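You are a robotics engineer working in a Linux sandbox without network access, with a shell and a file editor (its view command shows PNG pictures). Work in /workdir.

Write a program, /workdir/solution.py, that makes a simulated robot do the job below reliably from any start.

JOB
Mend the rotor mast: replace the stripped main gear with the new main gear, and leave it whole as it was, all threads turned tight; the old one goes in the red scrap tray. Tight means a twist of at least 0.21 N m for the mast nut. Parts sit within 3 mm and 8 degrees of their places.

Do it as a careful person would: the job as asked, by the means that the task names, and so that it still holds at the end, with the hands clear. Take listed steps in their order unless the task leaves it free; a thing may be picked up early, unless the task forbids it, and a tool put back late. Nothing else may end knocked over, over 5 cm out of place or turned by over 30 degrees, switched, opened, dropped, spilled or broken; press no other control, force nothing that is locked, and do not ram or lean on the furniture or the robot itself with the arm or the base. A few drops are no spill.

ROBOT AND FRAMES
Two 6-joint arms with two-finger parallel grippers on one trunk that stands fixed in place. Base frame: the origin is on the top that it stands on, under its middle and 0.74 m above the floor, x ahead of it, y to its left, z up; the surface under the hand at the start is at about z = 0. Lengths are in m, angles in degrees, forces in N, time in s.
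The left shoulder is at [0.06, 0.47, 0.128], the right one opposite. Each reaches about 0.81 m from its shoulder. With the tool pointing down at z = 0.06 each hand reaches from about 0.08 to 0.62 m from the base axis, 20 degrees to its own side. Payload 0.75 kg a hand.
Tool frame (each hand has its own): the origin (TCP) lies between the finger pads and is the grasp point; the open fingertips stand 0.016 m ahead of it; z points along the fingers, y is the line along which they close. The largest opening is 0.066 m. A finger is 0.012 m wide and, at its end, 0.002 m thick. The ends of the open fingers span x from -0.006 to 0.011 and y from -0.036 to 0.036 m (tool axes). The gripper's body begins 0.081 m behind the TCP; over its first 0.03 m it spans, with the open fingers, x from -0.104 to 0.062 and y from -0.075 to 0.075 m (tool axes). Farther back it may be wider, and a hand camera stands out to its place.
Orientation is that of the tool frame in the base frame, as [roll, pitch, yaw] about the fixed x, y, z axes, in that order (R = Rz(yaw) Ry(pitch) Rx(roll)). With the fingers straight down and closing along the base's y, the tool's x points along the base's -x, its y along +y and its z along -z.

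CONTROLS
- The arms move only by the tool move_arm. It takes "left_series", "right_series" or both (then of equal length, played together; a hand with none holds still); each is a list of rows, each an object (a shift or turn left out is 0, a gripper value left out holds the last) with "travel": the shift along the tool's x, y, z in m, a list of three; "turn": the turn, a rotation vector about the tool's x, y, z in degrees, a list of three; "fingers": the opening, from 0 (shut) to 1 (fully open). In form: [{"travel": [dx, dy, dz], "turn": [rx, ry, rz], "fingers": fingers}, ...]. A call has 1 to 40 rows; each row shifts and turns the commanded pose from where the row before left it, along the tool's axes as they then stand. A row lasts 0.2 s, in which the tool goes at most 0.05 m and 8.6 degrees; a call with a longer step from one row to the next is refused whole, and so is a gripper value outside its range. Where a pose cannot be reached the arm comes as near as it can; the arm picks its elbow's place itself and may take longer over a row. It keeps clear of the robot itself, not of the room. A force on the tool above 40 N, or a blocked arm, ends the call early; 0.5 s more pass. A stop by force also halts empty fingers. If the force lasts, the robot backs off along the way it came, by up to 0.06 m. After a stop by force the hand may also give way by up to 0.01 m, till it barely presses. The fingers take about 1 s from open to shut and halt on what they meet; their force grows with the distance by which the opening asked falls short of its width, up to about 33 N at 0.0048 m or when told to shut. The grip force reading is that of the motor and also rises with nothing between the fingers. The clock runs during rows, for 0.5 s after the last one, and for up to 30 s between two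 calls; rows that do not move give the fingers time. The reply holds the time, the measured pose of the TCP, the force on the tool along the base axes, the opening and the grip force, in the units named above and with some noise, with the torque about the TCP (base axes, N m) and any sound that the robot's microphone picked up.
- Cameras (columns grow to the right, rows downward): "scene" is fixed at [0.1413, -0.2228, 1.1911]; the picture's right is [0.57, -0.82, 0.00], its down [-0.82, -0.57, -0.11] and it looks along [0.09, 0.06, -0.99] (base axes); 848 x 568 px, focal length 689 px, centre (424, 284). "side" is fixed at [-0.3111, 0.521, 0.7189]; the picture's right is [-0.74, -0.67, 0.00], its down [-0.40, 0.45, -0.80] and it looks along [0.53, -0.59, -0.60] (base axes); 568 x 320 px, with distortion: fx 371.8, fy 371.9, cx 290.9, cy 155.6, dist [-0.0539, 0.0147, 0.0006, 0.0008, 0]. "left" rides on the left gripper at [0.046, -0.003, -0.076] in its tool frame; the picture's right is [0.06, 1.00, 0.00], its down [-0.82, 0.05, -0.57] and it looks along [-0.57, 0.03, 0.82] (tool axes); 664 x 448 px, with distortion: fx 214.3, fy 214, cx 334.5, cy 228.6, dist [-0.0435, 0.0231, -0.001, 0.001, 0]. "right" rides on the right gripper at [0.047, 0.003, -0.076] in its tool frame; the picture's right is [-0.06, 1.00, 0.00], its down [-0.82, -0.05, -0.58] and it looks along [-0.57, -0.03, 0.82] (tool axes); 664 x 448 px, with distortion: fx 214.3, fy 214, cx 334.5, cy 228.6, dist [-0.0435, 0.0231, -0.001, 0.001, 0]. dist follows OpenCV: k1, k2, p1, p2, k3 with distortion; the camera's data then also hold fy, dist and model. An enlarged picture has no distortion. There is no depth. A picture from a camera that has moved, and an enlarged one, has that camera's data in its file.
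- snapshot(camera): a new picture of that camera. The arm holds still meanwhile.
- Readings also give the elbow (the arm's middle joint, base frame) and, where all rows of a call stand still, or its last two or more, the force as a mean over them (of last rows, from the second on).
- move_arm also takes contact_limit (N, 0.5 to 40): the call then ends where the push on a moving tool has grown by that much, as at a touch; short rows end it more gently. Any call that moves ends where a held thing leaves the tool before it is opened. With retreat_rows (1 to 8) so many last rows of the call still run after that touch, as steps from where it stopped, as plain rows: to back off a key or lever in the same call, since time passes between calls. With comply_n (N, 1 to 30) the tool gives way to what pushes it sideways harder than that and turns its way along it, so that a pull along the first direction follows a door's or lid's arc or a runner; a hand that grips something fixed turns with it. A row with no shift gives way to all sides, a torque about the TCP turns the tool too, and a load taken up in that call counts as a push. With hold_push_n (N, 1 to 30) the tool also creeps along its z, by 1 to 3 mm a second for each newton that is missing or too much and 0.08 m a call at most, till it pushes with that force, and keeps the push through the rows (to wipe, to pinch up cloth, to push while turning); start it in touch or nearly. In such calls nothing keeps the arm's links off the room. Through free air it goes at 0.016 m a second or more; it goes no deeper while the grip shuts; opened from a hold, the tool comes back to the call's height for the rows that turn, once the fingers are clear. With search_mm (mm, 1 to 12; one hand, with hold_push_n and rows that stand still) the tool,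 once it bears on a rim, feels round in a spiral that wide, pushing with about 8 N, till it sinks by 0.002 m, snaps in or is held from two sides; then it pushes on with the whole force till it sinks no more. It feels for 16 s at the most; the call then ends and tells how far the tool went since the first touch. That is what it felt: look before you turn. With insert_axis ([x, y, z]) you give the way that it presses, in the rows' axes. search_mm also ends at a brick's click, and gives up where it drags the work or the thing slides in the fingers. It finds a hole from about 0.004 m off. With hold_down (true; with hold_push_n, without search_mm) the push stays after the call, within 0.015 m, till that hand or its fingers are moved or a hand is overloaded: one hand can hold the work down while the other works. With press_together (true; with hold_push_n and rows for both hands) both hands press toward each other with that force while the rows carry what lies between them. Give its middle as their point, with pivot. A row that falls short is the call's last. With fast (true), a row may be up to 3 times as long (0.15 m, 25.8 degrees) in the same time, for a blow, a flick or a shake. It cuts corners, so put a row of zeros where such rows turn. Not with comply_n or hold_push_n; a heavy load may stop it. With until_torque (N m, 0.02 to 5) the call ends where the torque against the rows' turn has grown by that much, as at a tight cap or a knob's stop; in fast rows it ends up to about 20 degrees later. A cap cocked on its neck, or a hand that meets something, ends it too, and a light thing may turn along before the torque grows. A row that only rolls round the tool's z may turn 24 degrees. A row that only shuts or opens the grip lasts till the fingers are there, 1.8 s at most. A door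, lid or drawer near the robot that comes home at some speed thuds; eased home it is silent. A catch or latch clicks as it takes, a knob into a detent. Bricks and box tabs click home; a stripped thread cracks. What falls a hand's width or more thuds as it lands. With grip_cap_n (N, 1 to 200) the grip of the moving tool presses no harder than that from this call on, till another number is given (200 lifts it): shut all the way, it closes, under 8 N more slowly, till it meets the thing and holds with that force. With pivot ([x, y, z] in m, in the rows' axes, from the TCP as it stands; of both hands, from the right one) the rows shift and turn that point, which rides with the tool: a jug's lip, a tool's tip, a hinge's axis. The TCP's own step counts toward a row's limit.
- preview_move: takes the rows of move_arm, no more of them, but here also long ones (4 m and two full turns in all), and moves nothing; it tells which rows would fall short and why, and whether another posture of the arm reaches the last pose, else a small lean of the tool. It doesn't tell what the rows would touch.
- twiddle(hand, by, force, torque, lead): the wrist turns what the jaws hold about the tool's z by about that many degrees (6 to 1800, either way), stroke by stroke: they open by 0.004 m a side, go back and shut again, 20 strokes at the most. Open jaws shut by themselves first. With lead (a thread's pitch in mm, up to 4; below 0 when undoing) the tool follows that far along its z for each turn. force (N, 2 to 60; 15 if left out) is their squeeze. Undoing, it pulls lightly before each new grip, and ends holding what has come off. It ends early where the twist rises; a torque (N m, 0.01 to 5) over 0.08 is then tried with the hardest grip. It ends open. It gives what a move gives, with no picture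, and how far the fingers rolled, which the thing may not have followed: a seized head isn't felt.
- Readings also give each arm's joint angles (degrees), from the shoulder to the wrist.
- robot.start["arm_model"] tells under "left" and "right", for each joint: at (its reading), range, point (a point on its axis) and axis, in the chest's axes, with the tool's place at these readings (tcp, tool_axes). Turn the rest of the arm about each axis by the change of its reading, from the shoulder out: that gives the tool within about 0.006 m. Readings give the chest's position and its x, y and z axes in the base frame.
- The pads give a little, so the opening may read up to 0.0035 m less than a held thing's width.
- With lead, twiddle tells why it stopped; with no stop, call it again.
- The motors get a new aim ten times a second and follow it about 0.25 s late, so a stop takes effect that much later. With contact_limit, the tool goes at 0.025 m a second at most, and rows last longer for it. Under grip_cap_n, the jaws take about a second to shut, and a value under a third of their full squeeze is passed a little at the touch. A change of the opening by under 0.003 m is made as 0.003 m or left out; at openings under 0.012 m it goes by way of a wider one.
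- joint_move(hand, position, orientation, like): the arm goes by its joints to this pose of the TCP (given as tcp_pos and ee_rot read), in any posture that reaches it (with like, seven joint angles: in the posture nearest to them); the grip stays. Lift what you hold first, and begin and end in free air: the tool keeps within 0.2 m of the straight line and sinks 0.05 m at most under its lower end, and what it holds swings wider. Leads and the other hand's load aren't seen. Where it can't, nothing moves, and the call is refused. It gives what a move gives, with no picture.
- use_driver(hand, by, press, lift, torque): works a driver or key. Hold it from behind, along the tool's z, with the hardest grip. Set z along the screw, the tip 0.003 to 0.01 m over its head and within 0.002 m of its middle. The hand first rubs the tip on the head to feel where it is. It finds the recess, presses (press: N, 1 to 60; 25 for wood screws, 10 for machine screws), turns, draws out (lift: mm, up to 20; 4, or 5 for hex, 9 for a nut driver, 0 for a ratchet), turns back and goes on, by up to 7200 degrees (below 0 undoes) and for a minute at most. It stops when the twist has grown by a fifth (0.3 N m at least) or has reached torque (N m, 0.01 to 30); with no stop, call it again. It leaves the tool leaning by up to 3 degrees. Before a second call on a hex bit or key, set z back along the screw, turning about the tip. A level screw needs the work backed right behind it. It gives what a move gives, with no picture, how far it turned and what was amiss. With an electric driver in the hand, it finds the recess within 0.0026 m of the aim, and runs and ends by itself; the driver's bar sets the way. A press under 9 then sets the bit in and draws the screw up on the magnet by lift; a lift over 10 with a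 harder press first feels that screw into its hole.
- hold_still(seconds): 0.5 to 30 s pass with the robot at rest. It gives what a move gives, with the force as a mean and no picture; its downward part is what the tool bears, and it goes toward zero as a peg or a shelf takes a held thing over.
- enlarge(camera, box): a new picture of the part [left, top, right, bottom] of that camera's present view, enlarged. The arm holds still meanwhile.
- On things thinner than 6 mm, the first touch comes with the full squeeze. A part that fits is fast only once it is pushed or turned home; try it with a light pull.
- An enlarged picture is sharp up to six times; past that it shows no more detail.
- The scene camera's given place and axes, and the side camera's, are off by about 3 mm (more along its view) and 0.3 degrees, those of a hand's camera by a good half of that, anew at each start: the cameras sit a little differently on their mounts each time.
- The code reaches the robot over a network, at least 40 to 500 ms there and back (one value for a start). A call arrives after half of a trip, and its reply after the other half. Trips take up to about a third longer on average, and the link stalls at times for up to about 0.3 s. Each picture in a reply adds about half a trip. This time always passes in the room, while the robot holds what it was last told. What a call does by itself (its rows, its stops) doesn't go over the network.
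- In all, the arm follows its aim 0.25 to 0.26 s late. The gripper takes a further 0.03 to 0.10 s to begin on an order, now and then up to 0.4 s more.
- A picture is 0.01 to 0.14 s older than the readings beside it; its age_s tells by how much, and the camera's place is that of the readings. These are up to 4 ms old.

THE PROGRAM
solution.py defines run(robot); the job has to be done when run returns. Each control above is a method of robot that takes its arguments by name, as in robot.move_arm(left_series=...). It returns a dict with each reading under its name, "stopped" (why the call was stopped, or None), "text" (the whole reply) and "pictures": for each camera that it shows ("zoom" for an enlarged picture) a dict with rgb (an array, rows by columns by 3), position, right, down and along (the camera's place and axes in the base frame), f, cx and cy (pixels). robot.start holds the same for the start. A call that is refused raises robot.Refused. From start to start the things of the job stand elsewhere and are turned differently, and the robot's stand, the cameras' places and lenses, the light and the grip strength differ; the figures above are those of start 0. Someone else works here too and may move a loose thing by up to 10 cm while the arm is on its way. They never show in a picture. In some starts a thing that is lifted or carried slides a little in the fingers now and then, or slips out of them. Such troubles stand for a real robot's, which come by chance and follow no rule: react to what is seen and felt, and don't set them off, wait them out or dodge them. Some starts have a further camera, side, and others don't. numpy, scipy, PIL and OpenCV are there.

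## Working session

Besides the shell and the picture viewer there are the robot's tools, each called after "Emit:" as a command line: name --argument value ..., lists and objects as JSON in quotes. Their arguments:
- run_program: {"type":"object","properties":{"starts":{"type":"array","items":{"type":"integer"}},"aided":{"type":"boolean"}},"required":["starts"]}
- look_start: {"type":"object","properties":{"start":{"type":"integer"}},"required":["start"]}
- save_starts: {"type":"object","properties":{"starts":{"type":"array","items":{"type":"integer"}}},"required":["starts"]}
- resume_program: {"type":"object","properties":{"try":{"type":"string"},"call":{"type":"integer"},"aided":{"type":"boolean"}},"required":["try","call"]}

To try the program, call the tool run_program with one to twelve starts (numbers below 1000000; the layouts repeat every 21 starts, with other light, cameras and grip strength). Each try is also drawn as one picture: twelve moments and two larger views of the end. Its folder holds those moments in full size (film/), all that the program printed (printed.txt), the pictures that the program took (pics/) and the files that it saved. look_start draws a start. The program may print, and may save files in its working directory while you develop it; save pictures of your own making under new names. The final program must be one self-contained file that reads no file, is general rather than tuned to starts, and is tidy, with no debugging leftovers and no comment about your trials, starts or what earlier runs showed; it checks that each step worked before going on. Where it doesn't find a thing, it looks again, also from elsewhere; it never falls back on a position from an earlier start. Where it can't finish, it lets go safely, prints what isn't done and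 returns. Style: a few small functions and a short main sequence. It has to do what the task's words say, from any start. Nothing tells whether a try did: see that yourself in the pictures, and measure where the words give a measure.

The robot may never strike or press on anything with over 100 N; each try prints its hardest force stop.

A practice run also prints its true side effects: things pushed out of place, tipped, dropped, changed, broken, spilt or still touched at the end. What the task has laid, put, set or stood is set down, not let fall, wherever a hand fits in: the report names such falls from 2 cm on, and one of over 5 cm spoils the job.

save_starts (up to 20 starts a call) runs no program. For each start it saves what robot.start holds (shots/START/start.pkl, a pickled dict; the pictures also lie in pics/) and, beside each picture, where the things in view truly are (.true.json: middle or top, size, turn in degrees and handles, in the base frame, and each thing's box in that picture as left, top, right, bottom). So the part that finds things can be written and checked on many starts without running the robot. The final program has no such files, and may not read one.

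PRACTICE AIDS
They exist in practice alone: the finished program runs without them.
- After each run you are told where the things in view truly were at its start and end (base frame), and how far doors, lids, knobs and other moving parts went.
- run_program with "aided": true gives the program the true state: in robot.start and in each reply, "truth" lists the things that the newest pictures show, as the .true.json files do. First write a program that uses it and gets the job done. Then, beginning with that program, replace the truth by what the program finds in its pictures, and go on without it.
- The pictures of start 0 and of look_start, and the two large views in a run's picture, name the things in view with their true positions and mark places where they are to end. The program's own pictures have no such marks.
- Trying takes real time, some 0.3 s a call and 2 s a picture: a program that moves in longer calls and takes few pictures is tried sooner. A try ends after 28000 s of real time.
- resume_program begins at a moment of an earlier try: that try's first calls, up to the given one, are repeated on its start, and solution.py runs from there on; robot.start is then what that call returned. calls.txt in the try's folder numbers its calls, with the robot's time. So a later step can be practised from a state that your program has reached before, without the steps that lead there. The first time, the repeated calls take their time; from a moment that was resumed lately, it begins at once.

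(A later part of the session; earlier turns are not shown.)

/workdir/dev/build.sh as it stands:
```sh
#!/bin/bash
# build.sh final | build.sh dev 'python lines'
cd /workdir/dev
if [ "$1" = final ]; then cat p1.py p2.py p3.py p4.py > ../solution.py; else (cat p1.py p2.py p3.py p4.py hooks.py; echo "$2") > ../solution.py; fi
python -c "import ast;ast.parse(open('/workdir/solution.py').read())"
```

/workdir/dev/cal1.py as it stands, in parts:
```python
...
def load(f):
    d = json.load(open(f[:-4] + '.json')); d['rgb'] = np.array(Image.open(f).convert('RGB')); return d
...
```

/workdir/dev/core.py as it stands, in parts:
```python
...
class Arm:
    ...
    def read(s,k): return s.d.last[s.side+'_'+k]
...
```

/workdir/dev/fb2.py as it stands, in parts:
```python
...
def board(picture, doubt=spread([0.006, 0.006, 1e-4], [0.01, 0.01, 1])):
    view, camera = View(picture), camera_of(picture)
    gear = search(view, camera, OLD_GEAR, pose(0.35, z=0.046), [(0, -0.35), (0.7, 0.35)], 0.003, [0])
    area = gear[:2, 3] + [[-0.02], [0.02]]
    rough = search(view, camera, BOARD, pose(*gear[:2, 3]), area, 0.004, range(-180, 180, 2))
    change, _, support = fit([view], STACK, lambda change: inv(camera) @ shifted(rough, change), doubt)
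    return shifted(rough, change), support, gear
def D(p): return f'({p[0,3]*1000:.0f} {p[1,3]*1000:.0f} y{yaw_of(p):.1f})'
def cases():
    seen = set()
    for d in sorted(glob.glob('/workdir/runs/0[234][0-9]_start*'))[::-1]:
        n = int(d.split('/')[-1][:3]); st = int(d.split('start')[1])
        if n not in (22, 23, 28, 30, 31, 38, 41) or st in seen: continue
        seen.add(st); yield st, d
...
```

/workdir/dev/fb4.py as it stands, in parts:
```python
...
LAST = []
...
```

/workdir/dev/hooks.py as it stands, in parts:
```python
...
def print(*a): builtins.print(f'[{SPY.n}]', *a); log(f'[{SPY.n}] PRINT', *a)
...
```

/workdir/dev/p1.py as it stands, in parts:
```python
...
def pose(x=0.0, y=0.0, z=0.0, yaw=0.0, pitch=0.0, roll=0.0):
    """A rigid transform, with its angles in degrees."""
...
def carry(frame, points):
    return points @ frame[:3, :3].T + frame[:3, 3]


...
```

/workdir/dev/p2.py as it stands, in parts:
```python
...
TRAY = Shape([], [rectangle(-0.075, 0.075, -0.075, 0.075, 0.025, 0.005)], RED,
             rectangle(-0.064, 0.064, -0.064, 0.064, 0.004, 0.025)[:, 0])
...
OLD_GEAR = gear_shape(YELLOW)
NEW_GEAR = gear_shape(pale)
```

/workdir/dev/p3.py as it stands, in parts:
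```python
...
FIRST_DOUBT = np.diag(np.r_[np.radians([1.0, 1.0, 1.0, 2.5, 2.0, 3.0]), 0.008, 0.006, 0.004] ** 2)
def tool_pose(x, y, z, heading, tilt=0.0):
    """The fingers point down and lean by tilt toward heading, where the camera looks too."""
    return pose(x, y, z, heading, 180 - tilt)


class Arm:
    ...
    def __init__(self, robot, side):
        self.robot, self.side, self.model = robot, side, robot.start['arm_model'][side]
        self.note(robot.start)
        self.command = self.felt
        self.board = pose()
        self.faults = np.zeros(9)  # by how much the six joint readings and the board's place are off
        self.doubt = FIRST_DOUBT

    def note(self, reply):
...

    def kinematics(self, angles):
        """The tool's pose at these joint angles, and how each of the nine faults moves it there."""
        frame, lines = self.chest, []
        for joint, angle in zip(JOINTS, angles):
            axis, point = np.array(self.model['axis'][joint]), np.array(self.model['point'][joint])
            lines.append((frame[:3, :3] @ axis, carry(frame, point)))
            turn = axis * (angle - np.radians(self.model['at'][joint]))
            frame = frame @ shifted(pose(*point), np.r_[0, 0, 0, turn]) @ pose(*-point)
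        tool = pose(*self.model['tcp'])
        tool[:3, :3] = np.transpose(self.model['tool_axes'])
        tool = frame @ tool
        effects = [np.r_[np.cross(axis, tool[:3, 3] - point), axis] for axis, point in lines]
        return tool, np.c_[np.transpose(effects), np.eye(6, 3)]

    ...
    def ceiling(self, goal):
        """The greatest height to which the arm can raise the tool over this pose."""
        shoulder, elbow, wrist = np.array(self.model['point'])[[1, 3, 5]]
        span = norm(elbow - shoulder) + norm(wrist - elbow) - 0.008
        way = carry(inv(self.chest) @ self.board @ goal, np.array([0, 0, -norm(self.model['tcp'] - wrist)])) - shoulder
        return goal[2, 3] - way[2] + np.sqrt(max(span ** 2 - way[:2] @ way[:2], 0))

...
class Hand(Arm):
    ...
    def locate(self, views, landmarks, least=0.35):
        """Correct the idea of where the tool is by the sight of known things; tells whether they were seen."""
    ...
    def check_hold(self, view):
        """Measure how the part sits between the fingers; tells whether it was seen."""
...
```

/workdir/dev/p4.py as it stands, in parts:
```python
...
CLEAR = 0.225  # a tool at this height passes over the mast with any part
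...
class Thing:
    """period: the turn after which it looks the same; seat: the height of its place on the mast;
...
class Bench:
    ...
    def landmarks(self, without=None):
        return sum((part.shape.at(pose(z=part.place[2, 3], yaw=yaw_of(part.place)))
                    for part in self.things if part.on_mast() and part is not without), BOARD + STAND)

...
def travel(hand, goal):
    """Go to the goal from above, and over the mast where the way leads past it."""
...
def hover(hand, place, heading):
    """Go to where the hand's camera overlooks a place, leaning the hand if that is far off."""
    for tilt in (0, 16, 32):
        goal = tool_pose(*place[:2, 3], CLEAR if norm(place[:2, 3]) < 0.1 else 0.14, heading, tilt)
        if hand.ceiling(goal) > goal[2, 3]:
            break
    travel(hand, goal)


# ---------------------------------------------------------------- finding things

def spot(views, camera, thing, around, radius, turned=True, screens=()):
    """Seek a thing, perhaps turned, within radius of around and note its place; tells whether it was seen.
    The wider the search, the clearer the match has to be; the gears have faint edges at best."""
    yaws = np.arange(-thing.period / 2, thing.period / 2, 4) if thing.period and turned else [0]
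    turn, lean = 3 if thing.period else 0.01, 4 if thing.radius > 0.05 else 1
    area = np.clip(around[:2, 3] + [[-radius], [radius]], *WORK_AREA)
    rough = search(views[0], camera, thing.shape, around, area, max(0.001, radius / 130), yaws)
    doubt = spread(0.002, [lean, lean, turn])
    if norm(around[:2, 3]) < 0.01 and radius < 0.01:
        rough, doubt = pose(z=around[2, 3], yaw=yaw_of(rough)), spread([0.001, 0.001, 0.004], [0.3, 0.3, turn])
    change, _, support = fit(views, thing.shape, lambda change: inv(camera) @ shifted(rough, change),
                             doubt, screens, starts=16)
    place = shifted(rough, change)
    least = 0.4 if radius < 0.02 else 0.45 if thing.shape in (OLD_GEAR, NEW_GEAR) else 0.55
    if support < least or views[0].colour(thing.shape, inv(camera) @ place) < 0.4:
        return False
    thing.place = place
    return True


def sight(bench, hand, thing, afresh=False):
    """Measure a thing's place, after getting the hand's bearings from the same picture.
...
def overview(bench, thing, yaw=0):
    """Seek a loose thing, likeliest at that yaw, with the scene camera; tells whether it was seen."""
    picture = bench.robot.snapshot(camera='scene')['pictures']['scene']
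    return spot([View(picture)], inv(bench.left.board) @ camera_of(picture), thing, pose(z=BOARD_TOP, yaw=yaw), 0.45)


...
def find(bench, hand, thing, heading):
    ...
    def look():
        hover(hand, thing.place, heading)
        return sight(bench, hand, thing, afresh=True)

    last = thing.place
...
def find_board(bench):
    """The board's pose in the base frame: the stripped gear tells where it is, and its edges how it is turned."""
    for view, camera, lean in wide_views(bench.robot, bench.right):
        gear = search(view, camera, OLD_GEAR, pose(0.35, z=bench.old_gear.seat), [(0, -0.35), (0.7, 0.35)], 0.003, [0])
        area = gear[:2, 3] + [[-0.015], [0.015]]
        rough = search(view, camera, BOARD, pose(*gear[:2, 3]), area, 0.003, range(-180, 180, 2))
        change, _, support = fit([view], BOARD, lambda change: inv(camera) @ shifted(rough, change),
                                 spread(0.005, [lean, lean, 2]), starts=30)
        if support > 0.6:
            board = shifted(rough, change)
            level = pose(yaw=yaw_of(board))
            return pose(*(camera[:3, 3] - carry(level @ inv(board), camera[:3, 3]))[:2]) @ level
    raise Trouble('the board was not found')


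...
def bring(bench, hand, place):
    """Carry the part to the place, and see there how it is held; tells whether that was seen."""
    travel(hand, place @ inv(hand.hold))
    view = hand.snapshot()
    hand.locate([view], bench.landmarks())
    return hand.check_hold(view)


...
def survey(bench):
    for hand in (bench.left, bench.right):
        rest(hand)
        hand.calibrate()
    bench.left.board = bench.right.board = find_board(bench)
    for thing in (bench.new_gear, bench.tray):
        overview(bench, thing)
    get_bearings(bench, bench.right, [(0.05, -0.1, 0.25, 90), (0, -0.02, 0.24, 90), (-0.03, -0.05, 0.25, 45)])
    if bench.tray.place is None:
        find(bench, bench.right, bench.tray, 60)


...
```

```bash
cd /workdir/dev && cat fb4.py | head -40; cat > ov1.py <<'EOF'
from fb2 import *
exec(open('/workdir/dev/p4.py').read())
class R:
    def __init__(s, pic): s.pic = pic; s.start = {'pictures': {'scene': pic}}
    def snapshot(s, camera): return {'pictures': {camera: s.pic}}
class B: pass
_fit = fit; LAST = []
def fit(*a, **k):
    r = _fit(*a, **k); LAST[:] = [r[2]]; return r
def one(a):
    st, d = a; out = []
    fs = sorted(glob.glob(d + '/pics/*scene.png'))
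    pic = load(fs[1])
    b = B(); b.robot = R(pic); b.right = None; b.left = B()
    b.old_gear = Thing('o', OLD_GEAR, 180, 0.046)
    b.left.board = find_board(b)
    for tag, p in (('rest', pic), ('start', load(fs[0]))):
        b.robot.pic = p
        for t in (Thing('new', NEW_GEAR, 180), Thing('tray', TRAY, 90)):
            r = overview(b, t)
            out.append((st, tag, t.name, r, round(LAST[0], 2), t.place))
    return out
if __name__ == '__main__':
    from multiprocessing import Pool
    cv2.setNumThreads(1)
    with Pool(2) as pool: R_ = sum(pool.map(one, list(cases())), [])
    pickle.dump(R_, open('ov1.pkl', 'wb'))
    for name in ('new', 'tray'):
      for tag in ('rest', 'start'):
        r = [x for x in R_ if x[1] == tag and x[2] == name]
        ok = [x for x in r if x[3] and (x[5][1, 3] > 0.1 if name == 'new' else x[5][1, 3] < -0.1)]
        print(name, tag, len(r), 'ok', len(ok), np.percentile([x[4] for x in ok], [0, 2, 5, 10, 50, 100]))
        for x in r:
            if not any(x is y for y in ok) or x[4] < 0.6: print('   ', *x[:5], x[5] is not None and D(x[5]))
EOF
time python ov1.py
```

```text
from fb2 import *
exec(open('/workdir/dev/p4.py').read())
class B: robot = right = None; old_gear = type('g', (), dict(seat=0.046))
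LAST = []
_fit = fit
def fit(*a, **k):
    r = _fit(*a, **k); LAST[:] = [r[2]]; return r
def one(a):
    global wide_views
    st, tag, f = a; picture = load(f); camera = camera_of(picture); view, lean = View(picture), 0.2
    if tag == 'right':
        eye = pose(0.0465, 0.0028, -0.0758); eye[:3, :3] = Rotation.from_euler('xyz', [-35.1, 0, 93.45], degrees=True).as_matrix()
        view, lean = View(picture, [carry(inv(eye), o) for o in finger_outlines(0.066)]), 3
    wide_views = lambda *a: [(view, camera, lean)]
    t = time.time()
    try: p = find_board(B); e = np.r_[(p[:2, 3] - [0.27, true_y(st)]) * 1000, yaw_of(p)]
    except Trouble: e = None
    return st, tag, LAST[0], e, time.time() - t
if __name__ == '__main__':
    from multiprocessing import Pool
    cv2.setNumThreads(1); jobs = []
    for k, (st, d) in enumerate(cases()):
        jobs += [(st, 'side', d + '/pics/000_side.png'), (st, 'rest', sorted(glob.glob(d + '/pics/*scene.png'))[1])]
        if k % 2: jobs += [(st, 'right', d + '/pics/000_right.png')]
    with Pool(2) as pool: R = pool.map(one, jobs)
    for tag in ('rest', 'side', 'right'):
        r = [x for x in R if x[1] == tag]; E = np.array([x[3] for x in r if x[3] is not None])
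        print(tag, len(r), 'found', len(E), 'support', np.percentile([x[2] for x in r], [0, 5, 50]), 'mean', E.mean(0), 'sd', E.std(0), 'max', abs(E).max(0), 'cpu', np.mean([x[4] for x in r]).round(1))
        for x in r:
            if x[3] is None or x[0] == 400: print('   ', *x)
new rest 84 ok 83 [0.64 0.66 0.68 0.7  0.74 0.8 ]
    400 rest new True 0.54 (225 -204 y9.4)
new start 84 ok 83 [0.47 0.61 0.66 0.69 0.73 0.8 ]
    209 start new True 0.56 (-10 299 y34.1)
    106 start new True 0.5 (232 -198 y81.5)
    0 start new True 0.47 (-2 333 y-10.2)
tray rest 84 ok 84 [0.9  0.9  0.91 0.91 0.95 0.98]
tray start 84 ok 80 [0.55 0.56 0.57 0.6  0.83 0.97]
    411 start tray True 0.56 (-0 -252 y-0.2)
    408 start tray True 0.57 (6 -244 y0.6)
    407 start tray False 0.53 False
    401 start tray True 0.58 (8 -246 y1.2)
    305 start tray False 0.47 False
    208 start tray True 0.58 (15 -250 y-0.1)
    78 start tray True 0.57 (7 -250 y-0.1)
    48 start tray True 0.59 (10 -246 y0.4)
    25 start tray True 0.55 (4 -243 y0.3)
    3 start tray False 0.53 False
    2 start tray True 0.56 (7 -243 y0.9)
    0 start tray False 0.53 False
real	2m56.277s
user	5m40.027s
sys	0m2.640s
```

```bash
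cd /workdir/runs && grep -h "r0.45" 0[234]*/log.txt | grep -v "new gear\|scrap tray" | cut -c1-170 | head -40; echo; grep -h "r0.45" 0[234]*/log.txt | grep "new gear" | awk '{print $8}' | sort | uniq -c
```

```text
[447] spot mast nut True r0.45 c0.87 s0.91 t1.00 [ 134.3 -203.8   10. ] y0.0 l0.1 |est-true [ 0.4 -0.8 -0. ] ty149.0 tt0
[371] spot rotor head True r0.45 c0.50 s0.81 t0.87 [91.4  7.2 11.8] y-13.8 l6.2 |est-true [-1.2 -0.2  1.2] ty-12.0 tt0
[371] spot rotor head True r0.45 c0.50 s0.81 t0.86 [93.6  6.5  9.7] y-13.5 l3.2 |est-true [-0.  -0.8 -0.8] ty-12.0 tt0
[216] spot stripped gear True r0.45 c0 s0.80 t1.00 [  19.4 -248.6   10.7] y-0.9 l1.3 |est-true [ 1.2 -0.4 -3.3] ty0.0 tt0
[298] spot bearing block False r0.45 c0 s0.41 t-1.00 [ -39.5 -124.7   10. ] y-89.7 l0.0 |est-true [0.5 0.3 0. ] ty-90.0 tt0
[342] spot swashplate True r0.45 c0 s0.82 t1.00 [  40.6 -126.3    9.4] y29.8 l0.1 |est-true [-2.8 -6.3 -0.6] ty-90.0 tt0
[377] spot rotor head False r0.45 c0 s0.85 t0.35 [131.2 -68.9  10. ] y-0.1 l0.0 |est-true [ 0.2  1.1 -0.5] ty0.0 tt0
[414] spot mast nut True r0.45 c0 s0.92 t1.00 [ 135.  -200.8    9.7] y0.0 l0.1 |est-true [ 0.1 -0.8 -0.3] ty150.0 tt0
[219] spot stripped gear True r0.45 c0 s0.79 t1.00 [  19.1 -245.4   10.3] y0.7 l1.8 |est-true [ 0.8 -1.1 -3.7] ty0.0 tt0
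[304] spot bearing block False r0.45 c0 s0.44 t-1.00 [ -39.4 -124.6   10. ] y-89.9 l0.0 |est-true [0.6 0.4 0. ] ty-90.0 tt0
[348] spot swashplate True r0.45 c0 s0.83 t1.00 [  40.8 -124.9    9.7] y38.4 l0.1 |est-true [-2.4 -6.4 -0.3] ty-90.0 tt0
[383] spot rotor head True r0.45 c0 s0.80 t0.83 [128.1 -73.7   9.2] y-1.4 l4.7 |est-true [ 0.4 -0.5 -1.3] ty0.0 tt0
[417] spot mast nut True r0.45 c0 s0.92 t1.00 [ 134.8 -199.9    9.5] y0.0 l0.1 |est-true [ 0.8 -0.9 -0.5] ty148.0 tt0
[215] spot stripped gear True r0.45 c0 s0.81 t1.00 [  18.8 -249.2   10.2] y0.7 l1.5 |est-true [ 0.6 -1.9 -3.8] ty0.0 tt0
[322] spot bearing block False r0.45 c0 s0.47 t-1.00 [ -40.  -124.6   10. ] y-90.0 l0.0 |est-true [-0.  -0.6  0. ] ty-90.0 tt0
[366] spot swashplate True r0.45 c0 s0.86 t1.00 [  39.9 -126.2    9.7] y29.7 l0.1 |est-true [-3.6 -7.2 -0.3] ty-90.0 tt0
[400] spot rotor head True r0.45 c0 s0.84 t0.97 [129.6 -69.8  10.5] y0.2 l1.2 |est-true [-0.2  0.  -0. ] ty0.0 tt0
[434] spot mast nut True r0.45 c0 s0.91 t1.00 [ 135.2 -198.1   10.1] y0.0 l0.1 |est-true [ 0.2 -0.1  0.1] ty152.0 tt0
[217] spot stripped gear True r0.45 c0 s0.83 t1.00 [  18.3 -249.7   10.4] y-1.0 l1.2 |est-true [ 1.1 -1.5 -3.6] ty0.0 tt0
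[300] spot bearing block False r0.45 c0 s0.51 t-1.00 [ -39.2 -124.5   10. ] y-89.8 l0.0 |est-true [-0.2  0.5  0. ] ty-90.0 tt0
[345] spot swashplate True r0.45 c0 s0.82 t1.00 [  40.2 -126.     9.3] y28.8 l0.2 |est-true [-2.3 -6.9 -0.7] ty-90.0 tt0
[381] spot rotor head True r0.45 c0 s0.85 t0.71 [127.3 -69.8  10.8] y0.3 l3.8 |est-true [-0.7  0.2  0.2] ty0.0 tt0
[416] spot mast nut True r0.45 c0 s0.90 t1.00 [ 135.1 -200.7    9.8] y0.0 l0.1 |est-true [ 0.1 -0.7 -0.2] ty143.0 tt0
[216] spot stripped gear True r0.45 c0 s0.81 t1.00 [  18.7 -249.8   10.5] y0.9 l1.5 |est-true [ 1.3 -0.7 -3.5] ty0.0 tt0
[297] spot bearing block True r0.45 c0 s0.86 t1.00 [ -40.4 -125.    10.3] y-89.8 l0.0 |est-true [ 0.6 -1.   0.3] ty-90.0 tt0
[333] spot swashplate True r0.45 c0 s0.74 t1.00 [  40.9 -125.4    9.6] y-75.7 l0.2 |est-true [-0.1 -0.5 -0.4] ty-90.0 tt0
[353] spot swashplate True r0.45 c0 s0.78 t1.00 [  11.3 -117.8   10. ] y-96.5 l0.2 |est-true [ 1.8 -0.8 -0. ] ty-89.0 tt0
[388] spot rotor head True r0.45 c0 s0.87 t0.91 [128.8 -70.   10.4] y-0.2 l2.0 |est-true [-0.8 -0.9 -0.1] ty0.0 tt0
[421] spot mast nut True r0.45 c0 s0.91 t1.00 [ 134.6 -199.9    9.5] y-0.1 l0.1 |est-true [ 0.6  0.1 -0.5] ty149.0 tt0
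[215] spot stripped gear True r0.45 c0 s0.77 t1.00 [  17.8 -250.3   10.6] y0.8 l1.3 |est-true [-0.2 -2.  -3.4] ty0.0 tt0
[298] spot bearing block True r0.45 c0 s0.84 t1.00 [ -40.5 -126.8    9.7] y-90.1 l0.2 |est-true [-0.5 -0.8 -0.3] ty269.0 tt0
[335] spot swashplate True r0.45 c0 s0.79 t1.00 [  39.3 -126.4    9.6] y-90.0 l0.2 |est-true [ 0.3 -1.4 -0.4] ty-90.0 tt0
[371] spot rotor head True r0.45 c0 s0.86 t0.93 [129.5 -68.3  10.8] y-0.2 l0.8 |est-true [0.4 1.5 0.3] ty0.0 tt0
[404] spot mast nut True r0.45 c0 s0.91 t1.00 [ 135.  -202.3    9.3] y0.1 l0.0 |est-true [ 0.  -1.3 -0.7] ty150.0 tt0
[214] spot stripped gear True r0.45 c0 s0.79 t1.00 [  20.4 -246.4   10.1] y-0.7 l2.3 |est-true [ 1.9 -0.3 -3.9] ty0.0 tt0
[297] spot bearing block True r0.45 c0 s0.82 t1.00 [ -39.3 -125.1    9.6] y-89.7 l0.3 |est-true [ 0.7 -0.1 -0.4] ty-90.0 tt0
[333] spot swashplate True r0.45 c0 s0.78 t0.95 [  40.5 -124.     9.3] y-83.1 l0.1 |est-true [ 1.  -0.  -0.7] ty270.0 tt0
[353] spot swashplate True r0.45 c0 s0.81 t1.00 [ -21.  -111.     9.5] y-91.5 l0.2 |est-true [ 1.1  0.  -0.5] ty269.0 tt0
[387] spot rotor head True r0.45 c0 s0.85 t0.89 [129.8 -68.5   9.3] y0.6 l1.5 |est-true [-0.3  0.2 -1.2] ty0.0 tt0
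[421] spot mast nut True r0.45 c0 s0.92 t1.00 [ 135.5 -197.8   10. ] y-0.1 l0.1 |est-true [-0.5  0.2 -0. ] ty151.0 tt0

      1 s0.10
      2 s0.51
      2 s0.65
      3 s0.66
      1 s0.67
      1 s0.68
      5 s0.69
      4 s0.70
      4 s0.71
      5 s0.72
      8 s0.73
     14 s0.74
      8 s0.75
      7 s0.76
      6 s0.77
      5 s0.78
      1 s0.80
      1 s0.83
```

```bash
cd /workdir/runs && grep -v "^\[[0-9]*\]   move\|roll" 042_start400/log.txt | awk '/step 0/,/step 1 /' | cut -c1-200;  grep -v "roll" 042_start400/log.txt | awk '/step 7/,/step 8/' | cut -c1-220 | head -70
```

```text
==== step 0 find the work at call 0 (0 s, cpu 1)
[4] calibrate s0.92 [ 1.4  0.9 -1. ] [ 0.  0. -0.] eye [ 47.4  -2.  -76.3]
[8] calibrate s0.89 [ 0.7 -0.1  1.2] [-0.  0.  0.] eye [ 48.3   3.1 -74.6]
[9] BOARD s0.78 [270.1 -76.7   0. ] y0.1 l0.0
[10] spot new gear True r0.45 c0 s0.51 t1.00 [ 225.6 -199.7    9.1] y9.6 l8.4 |est-true [ 213.  -498.2   -1. ] ty218.0 tt0
[11] spot scrap tray True r0.45 c0 s0.90 t1.00 [  15.7 -246.7    9.6] y-0.8 l0.9 |est-true [ 0.9  3.2 -0.9] ty0.0 tt0
[13] look True s0.78 shift [0.6 4.7 0.4] [-1.9 -1.9  3.1] at [ 50. -97. 251.]
[15] look True s0.80 shift [-0.3  0.4 -0.4] [-0.2 -0.   0. ] at [  1. -20. 240.]
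==== step 1 unscrew the nut at call 15 (43 s, cpu 11)
==== step 7 fit the new gear at call 233 (577 s, cpu 50)
[234]   move x1 to [ 50. 300. 281.] err [-0.2 -0.7 -2.3] [ 0.7  0.1 -0.1]
[235]   move x1 to [ 50. 300. 220.] err [-1.   0.1 -0.6] [ 0.3 -0.3 -0.1]
[236] look True s0.80 shift [-3.2  2.8  2.3] [-2.2  1.6  3.9] at [ 46. 303. 222.]
[238]   move x1 to [  0. 120. 220.] err [-0.2  0.3  0.5] [ 0.3 -0.5  0.1]
[239] look True s0.83 shift [-1.1 -0.2 -0. ] [-0.  -0.1  0.1] at [ -1. 120. 220.]
[239] whereabouts new gear 0 [ 225.6 -199.7    9.1] y9.6 l8.4 skipped
[241]   move x1 to [ 11. 527. 280.] err [-2.7  1.9 -1.8] [-0.4 -0.1 -0.2]
[242] spot new gear True r0.45 c0 s0.51 t0.94 [ 228.6 -385.1   11.1] y-28.3 l0.4 |est-true [ 214.7 -685.1    1.1] ty218.0 tt0
[242] whereabouts new gear 1 [ 228.6 -385.1   11.1] y-28.3 l0.4 
[243] !! None left hand out of reach, approached as far as the arm can: row 17 (row 17: the arm is stretched; short by 0.008 m and 1.0 degrees) [('left', array([  8., 529., 278.]), [0.3967, -0.0296, 0.203], 0.0451)]
[244] !! None left hand out of reach, approached as far as the arm can: row 25 (row 25: the arm is stretched; short by 0.031 m and 6.0 degrees) [('left', array([125.,  52., 206.]), [0.3648, -0.0023, 0.2395], 0.0451)]
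[244] PRINT the left arm does not get to its goal
[245] !! None left hand out of reach, approached as far as the arm can: row 8 (row 8: joint 5 at its end (1 is at the shoulder); short by 0.046 m and 3.0 degrees) [('left', array([ 93.,  79., 242.]), [0.1729, 0.1831, 0.3
[249] !! None left hand out of reach, approached as far as the arm can: row 1 (row 1: joint 5 at its end (1 is at the shoulder); short by 0.042 m and 2.0 degrees) [('left', array([-101.,  267.,  388.]), [0.171, 0.1844, 0
[250] !! None left hand out of reach, approached as far as the arm can: row 1 (row 1: joint 5 at its end (1 is at the shoulder); short by 0.006 m and 3.0 degrees) [('left', array([-102.,  267.,  388.]), [0.1671, 0.1818, 
[250] PRINT the left arm does not get to its goal
[251] !! None left hand out of reach, approached as far as the arm can: row 1 (row 1: joint 5 at its end (1 is at the shoulder); short by 0.008 m and 4.0 degrees) [('left', array([-106.,  265.,  390.]), [0.1678, 0.1754, 
[255]   move x1 to [ 50. 300. 387.] err [ 0.2  1.2 -3.7] [-0.5 -0.2  4.1]
[258]   move x3 to [ 50. 300. 220.] err [ 0.9 -0.2 -2.2] [-0.2 -0.   3.2]
[259] look True s0.82 shift [-0.4  0.1 -0.2] [-0.1  0.1 -0. ] at [ 50. 300. 218.]
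[265]   move x5 to [  0. 120. 220.] err [ 3.6 -4.4  0.8] [-0.5 -0.2  1.2]
[266] look True s0.84 shift [ 0.2 -0.1  0. ] [ 0.  -0.1  0.1] at [  4. 115. 221.]
[266] whereabouts new gear 0 [ 228.6 -385.1   11.1] y-28.3 l0.4 skipped
[268]   move x1 to [ 11. 527. 280.] err [-4.8 -1.7 -2.9] [-1.7 -0.4  0.9]
[269] spot new gear False r0.45 c0 s0.10 t-1.00 [ 228.6 -385.1   11.1] y-28.3 l0.4 |est-true [ 214.7 -685.1    1.1] ty218.0 tt0
[269] whereabouts new gear 1 [ 0.  0. 46.] y-28.3 l0.0 
[270]   move x1 to [  0.   0. 225.] err [ 0.9 -1.   5.7] [-0.5 -0.1  0.6]
[271] look True s0.84 shift [0.4 0.4 0.5] [-0. -0.  0.] at [  1.  -1. 231.]
[272] spot new gear False r0.006 c0 s0.21 t-1.00 [ 0.  0. 46.] y-28.3 l0.0 |est-true [ -14. -300.   36.] ty218.0 tt0
[272] whereabouts new gear 2 [110. 130.  10.] y-28.3 l0.0 
[273]   move x1 to [110. 130. 214.] err [ 2.3 -0.4  6.4] [-0.6 -0.2  0.3]
[275]   move x2 to [110. 130. 140.] err [ 1.9 -2.   1.5] [-0.4 -0.2  0. ]
[276] look True s0.93 shift [-0.2 -0.3 -0.9] [ 0.1  0.  -0. ] at [112. 128. 141.]
[276] spot new gear False r0.12 c0 s0.24 t-1.00 [110. 130.  10.] y-28.3 l0.0 |est-true [  96. -170.    0.] ty218.0 tt0
[276] whereabouts new gear 3 [-50. 130.  10.] y-28.3 l0.0 
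[279]   move x1 to [-50. 130. 225.] err [-1.9 -1.   0.3] [-0.2 -0.4  0.4]
[280]   move x1 to [-50. 130. 140.] err [-0.7 -1.6  3.1] [-0.4 -0.4  0.3]
[281] look True s0.82 shift [-0.  -0.4  0.3] [-0.1 -0.1 -0.1] at [-51. 128. 143.]
[281] spot new gear False r0.12 c0 s0.35 t-1.00 [-50. 130.  10.] y-28.3 l0.0 |est-true [ -64. -170.    0.] ty218.0 tt0
[281] whereabouts new gear 4 [110. 270.  10.] y-28.3 l0.0 
[284]   move x1 to [110. 270. 225.] err [ 1.5 -0.3 -0.7] [-0.3  0.3  0.1]
[285]   move x1 to [110. 270. 140.] err [-0.9 -0.7  0.3] [-0.5  0.1  0.1]
[286] look True s0.99 shift [-0.5 -0.1 -0.2] [0.  0.1 0. ] at [109. 269. 140.]
[286] spot new gear True r0.12 c0 s0.66 t1.00 [ 14.  299.    9.8] y40.5 l0.3 |est-true [-0.1 -0.9 -0.2] ty218.0 tt0
[287]   move x1 to [ 14. 299. 140.] err [ 0.7  0.8 -0.5] [ 0.1 -0.2 -0.3]
[288] look True s0.86 shift [-0.2 -0.2 -0. ] [-0.  -0.  -0.1] at [ 14. 300. 140.]
[288] spot new gear True r0.12 c0 s0.59 t1.00 [ 14.1 300.   10.7] y38.4 l0.9 |est-true [0.2 0.2 0.7] ty218.0 tt0
[290]   move x1 to [ 17. 298. 139.] err [ 0.2 -0.5 -0.5] [-0.2  0.1 -0.2]
[291]   move x1 to [ 17. 298.  72.] err [-0.2  0.2 -0.5] [0.  0.1 0.1]
[292] look True s0.92 shift [ 0.1  0.1 -0.3] [ 0.   0.  -0.1] at [ 16. 299.  71.]
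[293] spot new gear True r0.01 c0 s0.66 t1.00 [ 14.1 299.8   9.1] y39.0 l0.3 |est-true [ 0.  -0.1 -0.9] ty218.0 tt0
[294]   move x1 to [ 16. 298.  52.] err [-0.3 -0.9  0.3] [-0.1 -0.  -0.3]
[295]   move x1 to [ 16. 298.  40.] err [0.6 0.1 0. ] [ 0.  0. -0.]
[298]   move x1 to [ 71. 197.  91.] err [-0.6  0.6 -1.2] [0.2 0.  0.2]
[299] look True s0.95 shift [ 0.1 -0.1  0.3] [-0.1 -0.   0.1] at [ 70. 198.  90.]
[300] hold True new gear s0.70 w0.0305 d [ 0.3  0.2 -0.2] [-0.  -0.   1.7] part [ 69.7 200.9  59.2] y-1.3 l0.1 |est-true [-0.3 -0.1 -0.8] ty179.0 tt0
[301]   move x1 to [ 70. 197.  53.] err [ 0.5  0.1 -0.5] [0.1 0.  0. ]
[302] lower x1 -0.3 part [ 71.3 199.2   9.7] y0.3 l0.1 F[0.3, 0.0, 16.9]
[309]   move x1 to [  0.   0. 220.] err [0.5 0.1 1.6] [-0.2 -0.4  0.1]
[310] look True s0.82 shift [0.7 0.8 0.4] [ 0.  -0.   0.1] at [  1.   1. 222.]
[311]   move x1 to [  0.   0. 140.] err [ 0.4  2.4 -0.3] [ 0.4 -0.3  0.3]
[312] look True s0.81 shift [-0.3 -0.2 -0.4] [-0.  -0.1 -0.1] at [  0.   2. 139.]
[312] whereabouts new gear 0 [ 71.3 199.2  10. ] y0.3 l0.0 skipped
[315]   move x1 to [ 11. 527. 280.] err [ 0.5 -1.  -3.5] [-0.6  0.7 -0. ]
[316] spot new gear True r0.45 c0 s0.83 t1.00 [ 72.1 200.7   9.9] y-0.8 l1.4 |est-true [ 0.8 -0.2 -0.1] ty180.0 tt0
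[316] whereabouts new gear 1 [ 72.1 200.7   9.9] y-0.8 l1.4 
[317]   move x1 to [ 72. 201. 276.] err [ 0.1  0.5 -0.7] [ 0.1 -0.  -0.2]
[318]   move x1 to [ 72. 201. 140.] err [ 0.9 -1.2  1.2] [ 0.1 -0.2 -0. ]
[319] look True s0.96 shift [-0.2 -0.1  0.2] [-0.   0.   0.1] at [ 73. 199. 141.]
```

```bash
cd /workdir/runs && grep -H -A1 "look False" 02[2-9]*/log.txt 03*/log.txt 04*/log.txt | cut -c1-190 | grep -v "^--" | head -70; echo; grep -h -B1 "hold True" 030*/log.txt 040*/log.txt 039*/log.txt | grep look | awk '{print $4}' | sort | head -8
```

```text
042_start104/log.txt:[19] look False s0.55 shift [0. 0. 0.] [0. 0. 0.] at [ -2. -20. 242.]
042_start104/log.txt-[21]   move x1 to [-30. -50. 250.] err [-0.3  1.4 -2.2] [-0.3 -0.3  0.1]
042_start104/log.txt:[225] look False s0.47 shift [0. 0. 0.] [0. 0. 0.] at [  0. 121. 222.]
042_start104/log.txt-[227]   move x1 to [  0. 200. 230.] err [-0.3 -1.3 -2.2] [ 0.1 -0.1 -0.1]
042_start104/log.txt:[228] look False s0.59 shift [0. 0. 0.] [0. 0. 0.] at [ -0. 199. 228.]
042_start104/log.txt-[229]   move x1 to [ 50. 300. 220.] err [ 0.3 -0.7 -1.4] [-0.1 -0.   0.4]
042_start104/log.txt:[256] look False s0.29 shift [0. 0. 0.] [0. 0. 0.] at [  2.  -1. 221.]
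042_start104/log.txt-[258] PRINT the left arm does not get to its goal
042_start104/log.txt:[269] look False s0.47 shift [0. 0. 0.] [0. 0. 0.] at [ -1. 121. 216.]
042_start104/log.txt-[271]   move x1 to [  0. 200. 230.] err [ 0.9  0.1 -4.4] [ 1.   0.1 -0. ]
042_start104/log.txt:[296] look False s0.27 shift [0. 0. 0.] [0. 0. 0.] at [ -1.   1. 223.]
042_start104/log.txt-[297]   move x1 to [  0.   0. 140.] err [0.9 0.  1.6] [-0.1 -0.5 -0.1]
042_start104/log.txt:[298] look False s0.20 shift [0. 0. 0.] [0. 0. 0.] at [  1.   0. 142.]
042_start104/log.txt-[298] whereabouts new gear 0 [ 70.3 199.1  10. ] y-0.1 l0.0 
042_start104/log.txt:[325] look False s0.26 shift [0. 0. 0.] [0. 0. 0.] at [ -0.   1. 230.]
042_start104/log.txt-[326] hold True new gear s0.71 w0.0307 d [ 0.4 -0.1 -0.3] [ 0.   1.6 -0.6] part [  0.4   0.6 198.9] y0.6 l1.7 |est-true [-9.4  1.2 -0.1] ty1.0 tt2
042_start104/log.txt:[332] look False s0.21 shift [0. 0. 0.] [0. 0. 0.] at [ -1.   3. 234.]
042_start104/log.txt-[333] hold True new gear s0.68 w0.0307 d [ 0.1 -0.  -0. ] [-0.1  0.3 -0.1] part [ -0.3   2.1 202.7] y0.4 l0.1 |est-true [-9.3  1.  -0.3] ty1.0 tt2
042_start20/log.txt:[19] look False s0.50 shift [0. 0. 0.] [0. 0. 0.] at [  0. -19. 242.]
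042_start20/log.txt-[21]   move x1 to [-30. -50. 250.] err [ 0.4  1.  -1. ] [-0.4 -0.1 -0. ]
042_start20/log.txt:[236] look False s0.26 shift [0. 0. 0.] [0. 0. 0.] at [  3. 120. 224.]
042_start20/log.txt-[238]   move x1 to [  0. 200. 230.] err [-3.2 -1.7 -1.1] [-0.  -0.2 -0.2]
042_start20/log.txt:[239] look False s0.48 shift [0. 0. 0.] [0. 0. 0.] at [ -3. 198. 229.]
042_start20/log.txt-[240]   move x1 to [ 50. 300. 220.] err [-0.3 -2.2 -1.6] [-0. -0.  0.]
042_start20/log.txt:[268] look False s0.23 shift [0. 0. 0.] [0. 0. 0.] at [ -1.  -2. 221.]
042_start20/log.txt-[273]   move x5 to [  0.   0. 140.] err [-4.3 -0.2 -1.5] [ 0.2  0.2 -0.5]
042_start20/log.txt:[274] look False s0.17 shift [0. 0. 0.] [0. 0. 0.] at [ -4.  -0. 139.]
042_start20/log.txt-[274] whereabouts new gear 0 [ 71.1 199.9  10. ] y-0.5 l0.0 
042_start20/log.txt:[296] look False s0.35 shift [0. 0. 0.] [0. 0. 0.] at [ -1.   3. 231.]
042_start20/log.txt-[297] hold True new gear s0.68 w0.031 d [0.7 0.2 0.6] [-0.   0.2 -0.1] part [  0.4   1.2 199.3] y0.1 l0.6 |est-true [-25.7  -1.9   6.3] ty1.0 tt3
042_start20/log.txt:[302] look False s0.19 shift [0. 0. 0.] [0. 0. 0.] at [ -3.   4. 231.]
042_start20/log.txt-[303] hold True new gear s0.61 w0.0307 d [ 3.5 -0.6 -3.3] [-1.3 14.7 -4.7] part [ -3.9   5.6 199.8] y5.4 l15.0 |est-true [-26.1  -1.5   6.3] ty6.0 tt16
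042_start20/log.txt:[323] look False s0.63 shift [0. 0. 0.] [0. 0. 0.] at [ -0. 118. 221.]
042_start20/log.txt-[325]   move x1 to [  0. 200. 230.] err [ 2.1  0.5 -2. ] [ 0.  -0.2  0.1]
042_start20/log.txt:[326] look False s0.52 shift [0. 0. 0.] [0. 0. 0.] at [  2. 200. 228.]
042_start20/log.txt-[327]   move x1 to [ 50. 300. 220.] err [ 2.3 -0.2 -0.2] [-0.2  0.2 -0.1]
042_start20/log.txt:[352] look False s0.28 shift [0. 0. 0.] [0. 0. 0.] at [  0.   1. 223.]
042_start20/log.txt-[353]   move x1 to [  0.   0. 140.] err [ 0.4 -1.2 -0. ] [-0.  -0.2  0.5]
042_start20/log.txt:[354] look False s0.21 shift [0. 0. 0.] [0. 0. 0.] at [  0.  -1. 140.]
042_start20/log.txt-[354] whereabouts new gear 0 [ 70.3 199.6  10. ] y0.2 l0.0 
042_start20/log.txt:[373] look False s0.30 shift [0. 0. 0.] [0. 0. 0.] at [  1.   3. 230.]
042_start20/log.txt-[374] hold True new gear s0.69 w0.031 d [-1.2  0.2 -1.6] [-0.3 -0.4 -0.2] part [  2.3   0.6 200.5] y0.3 l0.4 |est-true [-11.7   0.6   0.5] ty1.0 tt2
042_start20/log.txt:[380] look False s0.32 shift [0. 0. 0.] [0. 0. 0.] at [ -2.   3. 232.]
042_start20/log.txt-[381] hold True new gear s0.69 w0.031 d [ 0.1 -0.  -0. ] [ 0.1  0.3 -0.1] part [ -0.5   0.6 202.5] y0.1 l0.5 |est-true [-11.5   0.5   0.5] ty1.0 tt2
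042_start20/log.txt:[388] look False s0.30 shift [0. 0. 0.] [0. 0. 0.] at [ -1.   4. 231.]
042_start20/log.txt-[389] hold True new gear s0.68 w0.031 d [ 0.1 -0.  -0. ] [ 0.1  0.4 -0.2] part [  0.3   1.2 201.8] y0.1 l0.2 |est-true [-11.7   1.2   0.8] ty1.0 tt2

s0.54
s0.59
s0.60
s0.60
s0.61
s0.62
s0.62
s0.63
```

```bash
cd /workdir/dev && python - <<'EOF'
import re
def sub(f, a, b):
    s = open(f).read(); assert s.count(a) == 1, (f, a, s.count(a)); open(f, 'w').write(s.replace(a, b))
sub('p3.py', '''    def kinematics(self, angles):''', '''    def note_board(self, board, unsure):
        """Take the board's pose. That it may be turned by so many degrees is like a fault of the first joint."""
        shift = np.cross([0, 0, 1], carry(self.chest, np.array(self.model['point'][0])) - board[:3, 3])
        swing = np.radians(unsure) * np.r_[self.model['axis'][0][2], np.zeros(5), shift]
        self.board, self.faults, self.doubt = board, np.zeros(9), FIRST_DOUBT + np.outer(swing, swing)

    def kinematics(self, angles):''')
sub('p3.py', '''        self.board = pose()
        self.faults = np.zeros(9)  # by how much the six joint readings and the board's place are off
        self.doubt = FIRST_DOUBT
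''', '''        self.board = pose()
        self.faults = np.zeros(9)  # by how much the six joint readings and the board's place are off
        self.doubt = FIRST_DOUBT
''')
sub('p4.py', '''    """The board's pose in the base frame: the stripped gear tells where it is, and its edges how it is turned."""''',
 '''    """The board's pose in the base frame, and by how many degrees that may be off.
    The stripped gear tells where the board is, and its edges how it is turned."""''')
sub('p4.py', '''camera[:3, 3]))[:2]) @ level
''', '''camera[:3, 3]))[:2]) @ level, lean
''')
sub('p4.py', '''    bench.left.board = bench.right.board = find_board(bench)
''', '''    board, unsure = find_board(bench)
    for hand in (bench.left, bench.right):
        hand.note_board(board, unsure)
''')
sub('p4.py', '''    least = 0.4 if radius < 0.02 else 0.45 if thing.shape in (OLD_GEAR, NEW_GEAR) else 0.55
''', '''    least = np.interp(radius, [0.01, 0.12, 0.45], [0.4, 0.45 if thing.shape in (OLD_GEAR, NEW_GEAR) else 0.55, 0.6])
''')
sub('p4.py', '''    """Go to where the hand's camera overlooks a place, leaning the hand if that is far off."""
    for tilt in (0, 16, 32):
        goal = tool_pose(*place[:2, 3], CLEAR if norm(place[:2, 3]) < 0.1 else 0.14, heading, tilt)
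        if hand.ceiling(goal) > goal[2, 3]:
            break
    travel(hand, goal)
''', '''    """Go to where the hand's camera overlooks a place, leaning the hand if that is far off.
    Tells whether the place is within reach."""
    for tilt in (0, 16, 32):
        goal = tool_pose(*place[:2, 3], CLEAR if norm(place[:2, 3]) < 0.1 else 0.14, heading, tilt)
        if hand.ceiling(goal) > goal[2, 3]:
            travel(hand, goal)
            return True
    return False
''')
sub('p4.py', '''        hover(hand, thing.place, heading)
        return sight(bench, hand, thing, afresh=True)
''', '''        return hover(hand, thing.place, heading) and sight(bench, hand, thing, afresh=True)
''')
sub('p4.py', '''    """Carry the part to the place, and see there how it is held; tells whether that was seen."""
    travel(hand, place @ inv(hand.hold))
    view = hand.snapshot()
    hand.locate([view], bench.landmarks())
    return hand.check_hold(view)
''', '''    """Carry the part to the place, and see there where the hand is and how it holds; tells whether both were seen."""
    travel(hand, place @ inv(hand.hold))
    view = hand.snapshot()
    return all([hand.locate([view], bench.landmarks()), hand.check_hold(view)])
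''')
EOF
python - <<'EOF'
import pickle
s = pickle.load(open('/workdir/runs/042_start400/start.pk','rb'))
for k in ('left','right'):
    m = s['arm_model'][k]; print(k, m['axis'][0], m['point'][0])
EOF
sed -i 's/r = _fb(b); log(f.\[{SPY.n}\] BOARD s{LASTFIT\[0\]:.2f} {D(r)}.); return r/r = _fb(b); log(f"[{SPY.n}] BOARD s{LASTFIT[0]:.2f} {D(r[0])}"); return r/' /tmp/opt.py; cat /tmp/opt.py; grep -n "hover(" p4.py
```

```text
left [0.0, 0.0, -1.0] [0.06, 0.47, -0.048]
right [0.0, 0.0, 1.0] [0.06, -0.47, -0.048]
VERBOSE=1; PICS=False
_wide = wide_views
def wide_views(robot, hand):
    global FORCE
    oblique = robot.start['pictures']['scene']['position'][2] < 1.0
    for v in _wide(robot, hand):
        if oblique or v[2] > 1: yield v
    FORCE = 0
_fb = find_board
def find_board(b):
    r = _fb(b); log(f"[{SPY.n}] BOARD s{LASTFIT[0]:.2f} {D(r[0])}"); return r
_survey = survey
def survey2(b):
    global FORCE
    _survey(b); FORCE = int(b.robot.start['pictures']['scene']['position'][2] < 1.0)
STEPS[0] = ('find the work', survey2)
110:def hover(hand, place, heading):
180:        return hover(hand, thing.place, heading) and sight(bench, hand, thing, afresh=True)
355:    hover(hand, nut.place, 90)
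```

```bash
cd /workdir/dev && ./build.sh dev "$(cat /tmp/opt.py; echo LAST=8)" && tail -20 ../solution.py
```

```text
        if not (skip and k == 0): yield place
def overview(*a):
    return FORCE < 2 and _overview(*a)
VERBOSE=1; PICS=False
_wide = wide_views
def wide_views(robot, hand):
    global FORCE
    oblique = robot.start['pictures']['scene']['position'][2] < 1.0
    for v in _wide(robot, hand):
        if oblique or v[2] > 1: yield v
    FORCE = 0
_fb = find_board
def find_board(b):
    r = _fb(b); log(f"[{SPY.n}] BOARD s{LASTFIT[0]:.2f} {D(r[0])}"); return r
_survey = survey
def survey2(b):
    global FORCE
    _survey(b); FORCE = int(b.robot.start['pictures']['scene']['position'][2] < 1.0)
STEPS[0] = ('find the work', survey2)
LAST=8
```

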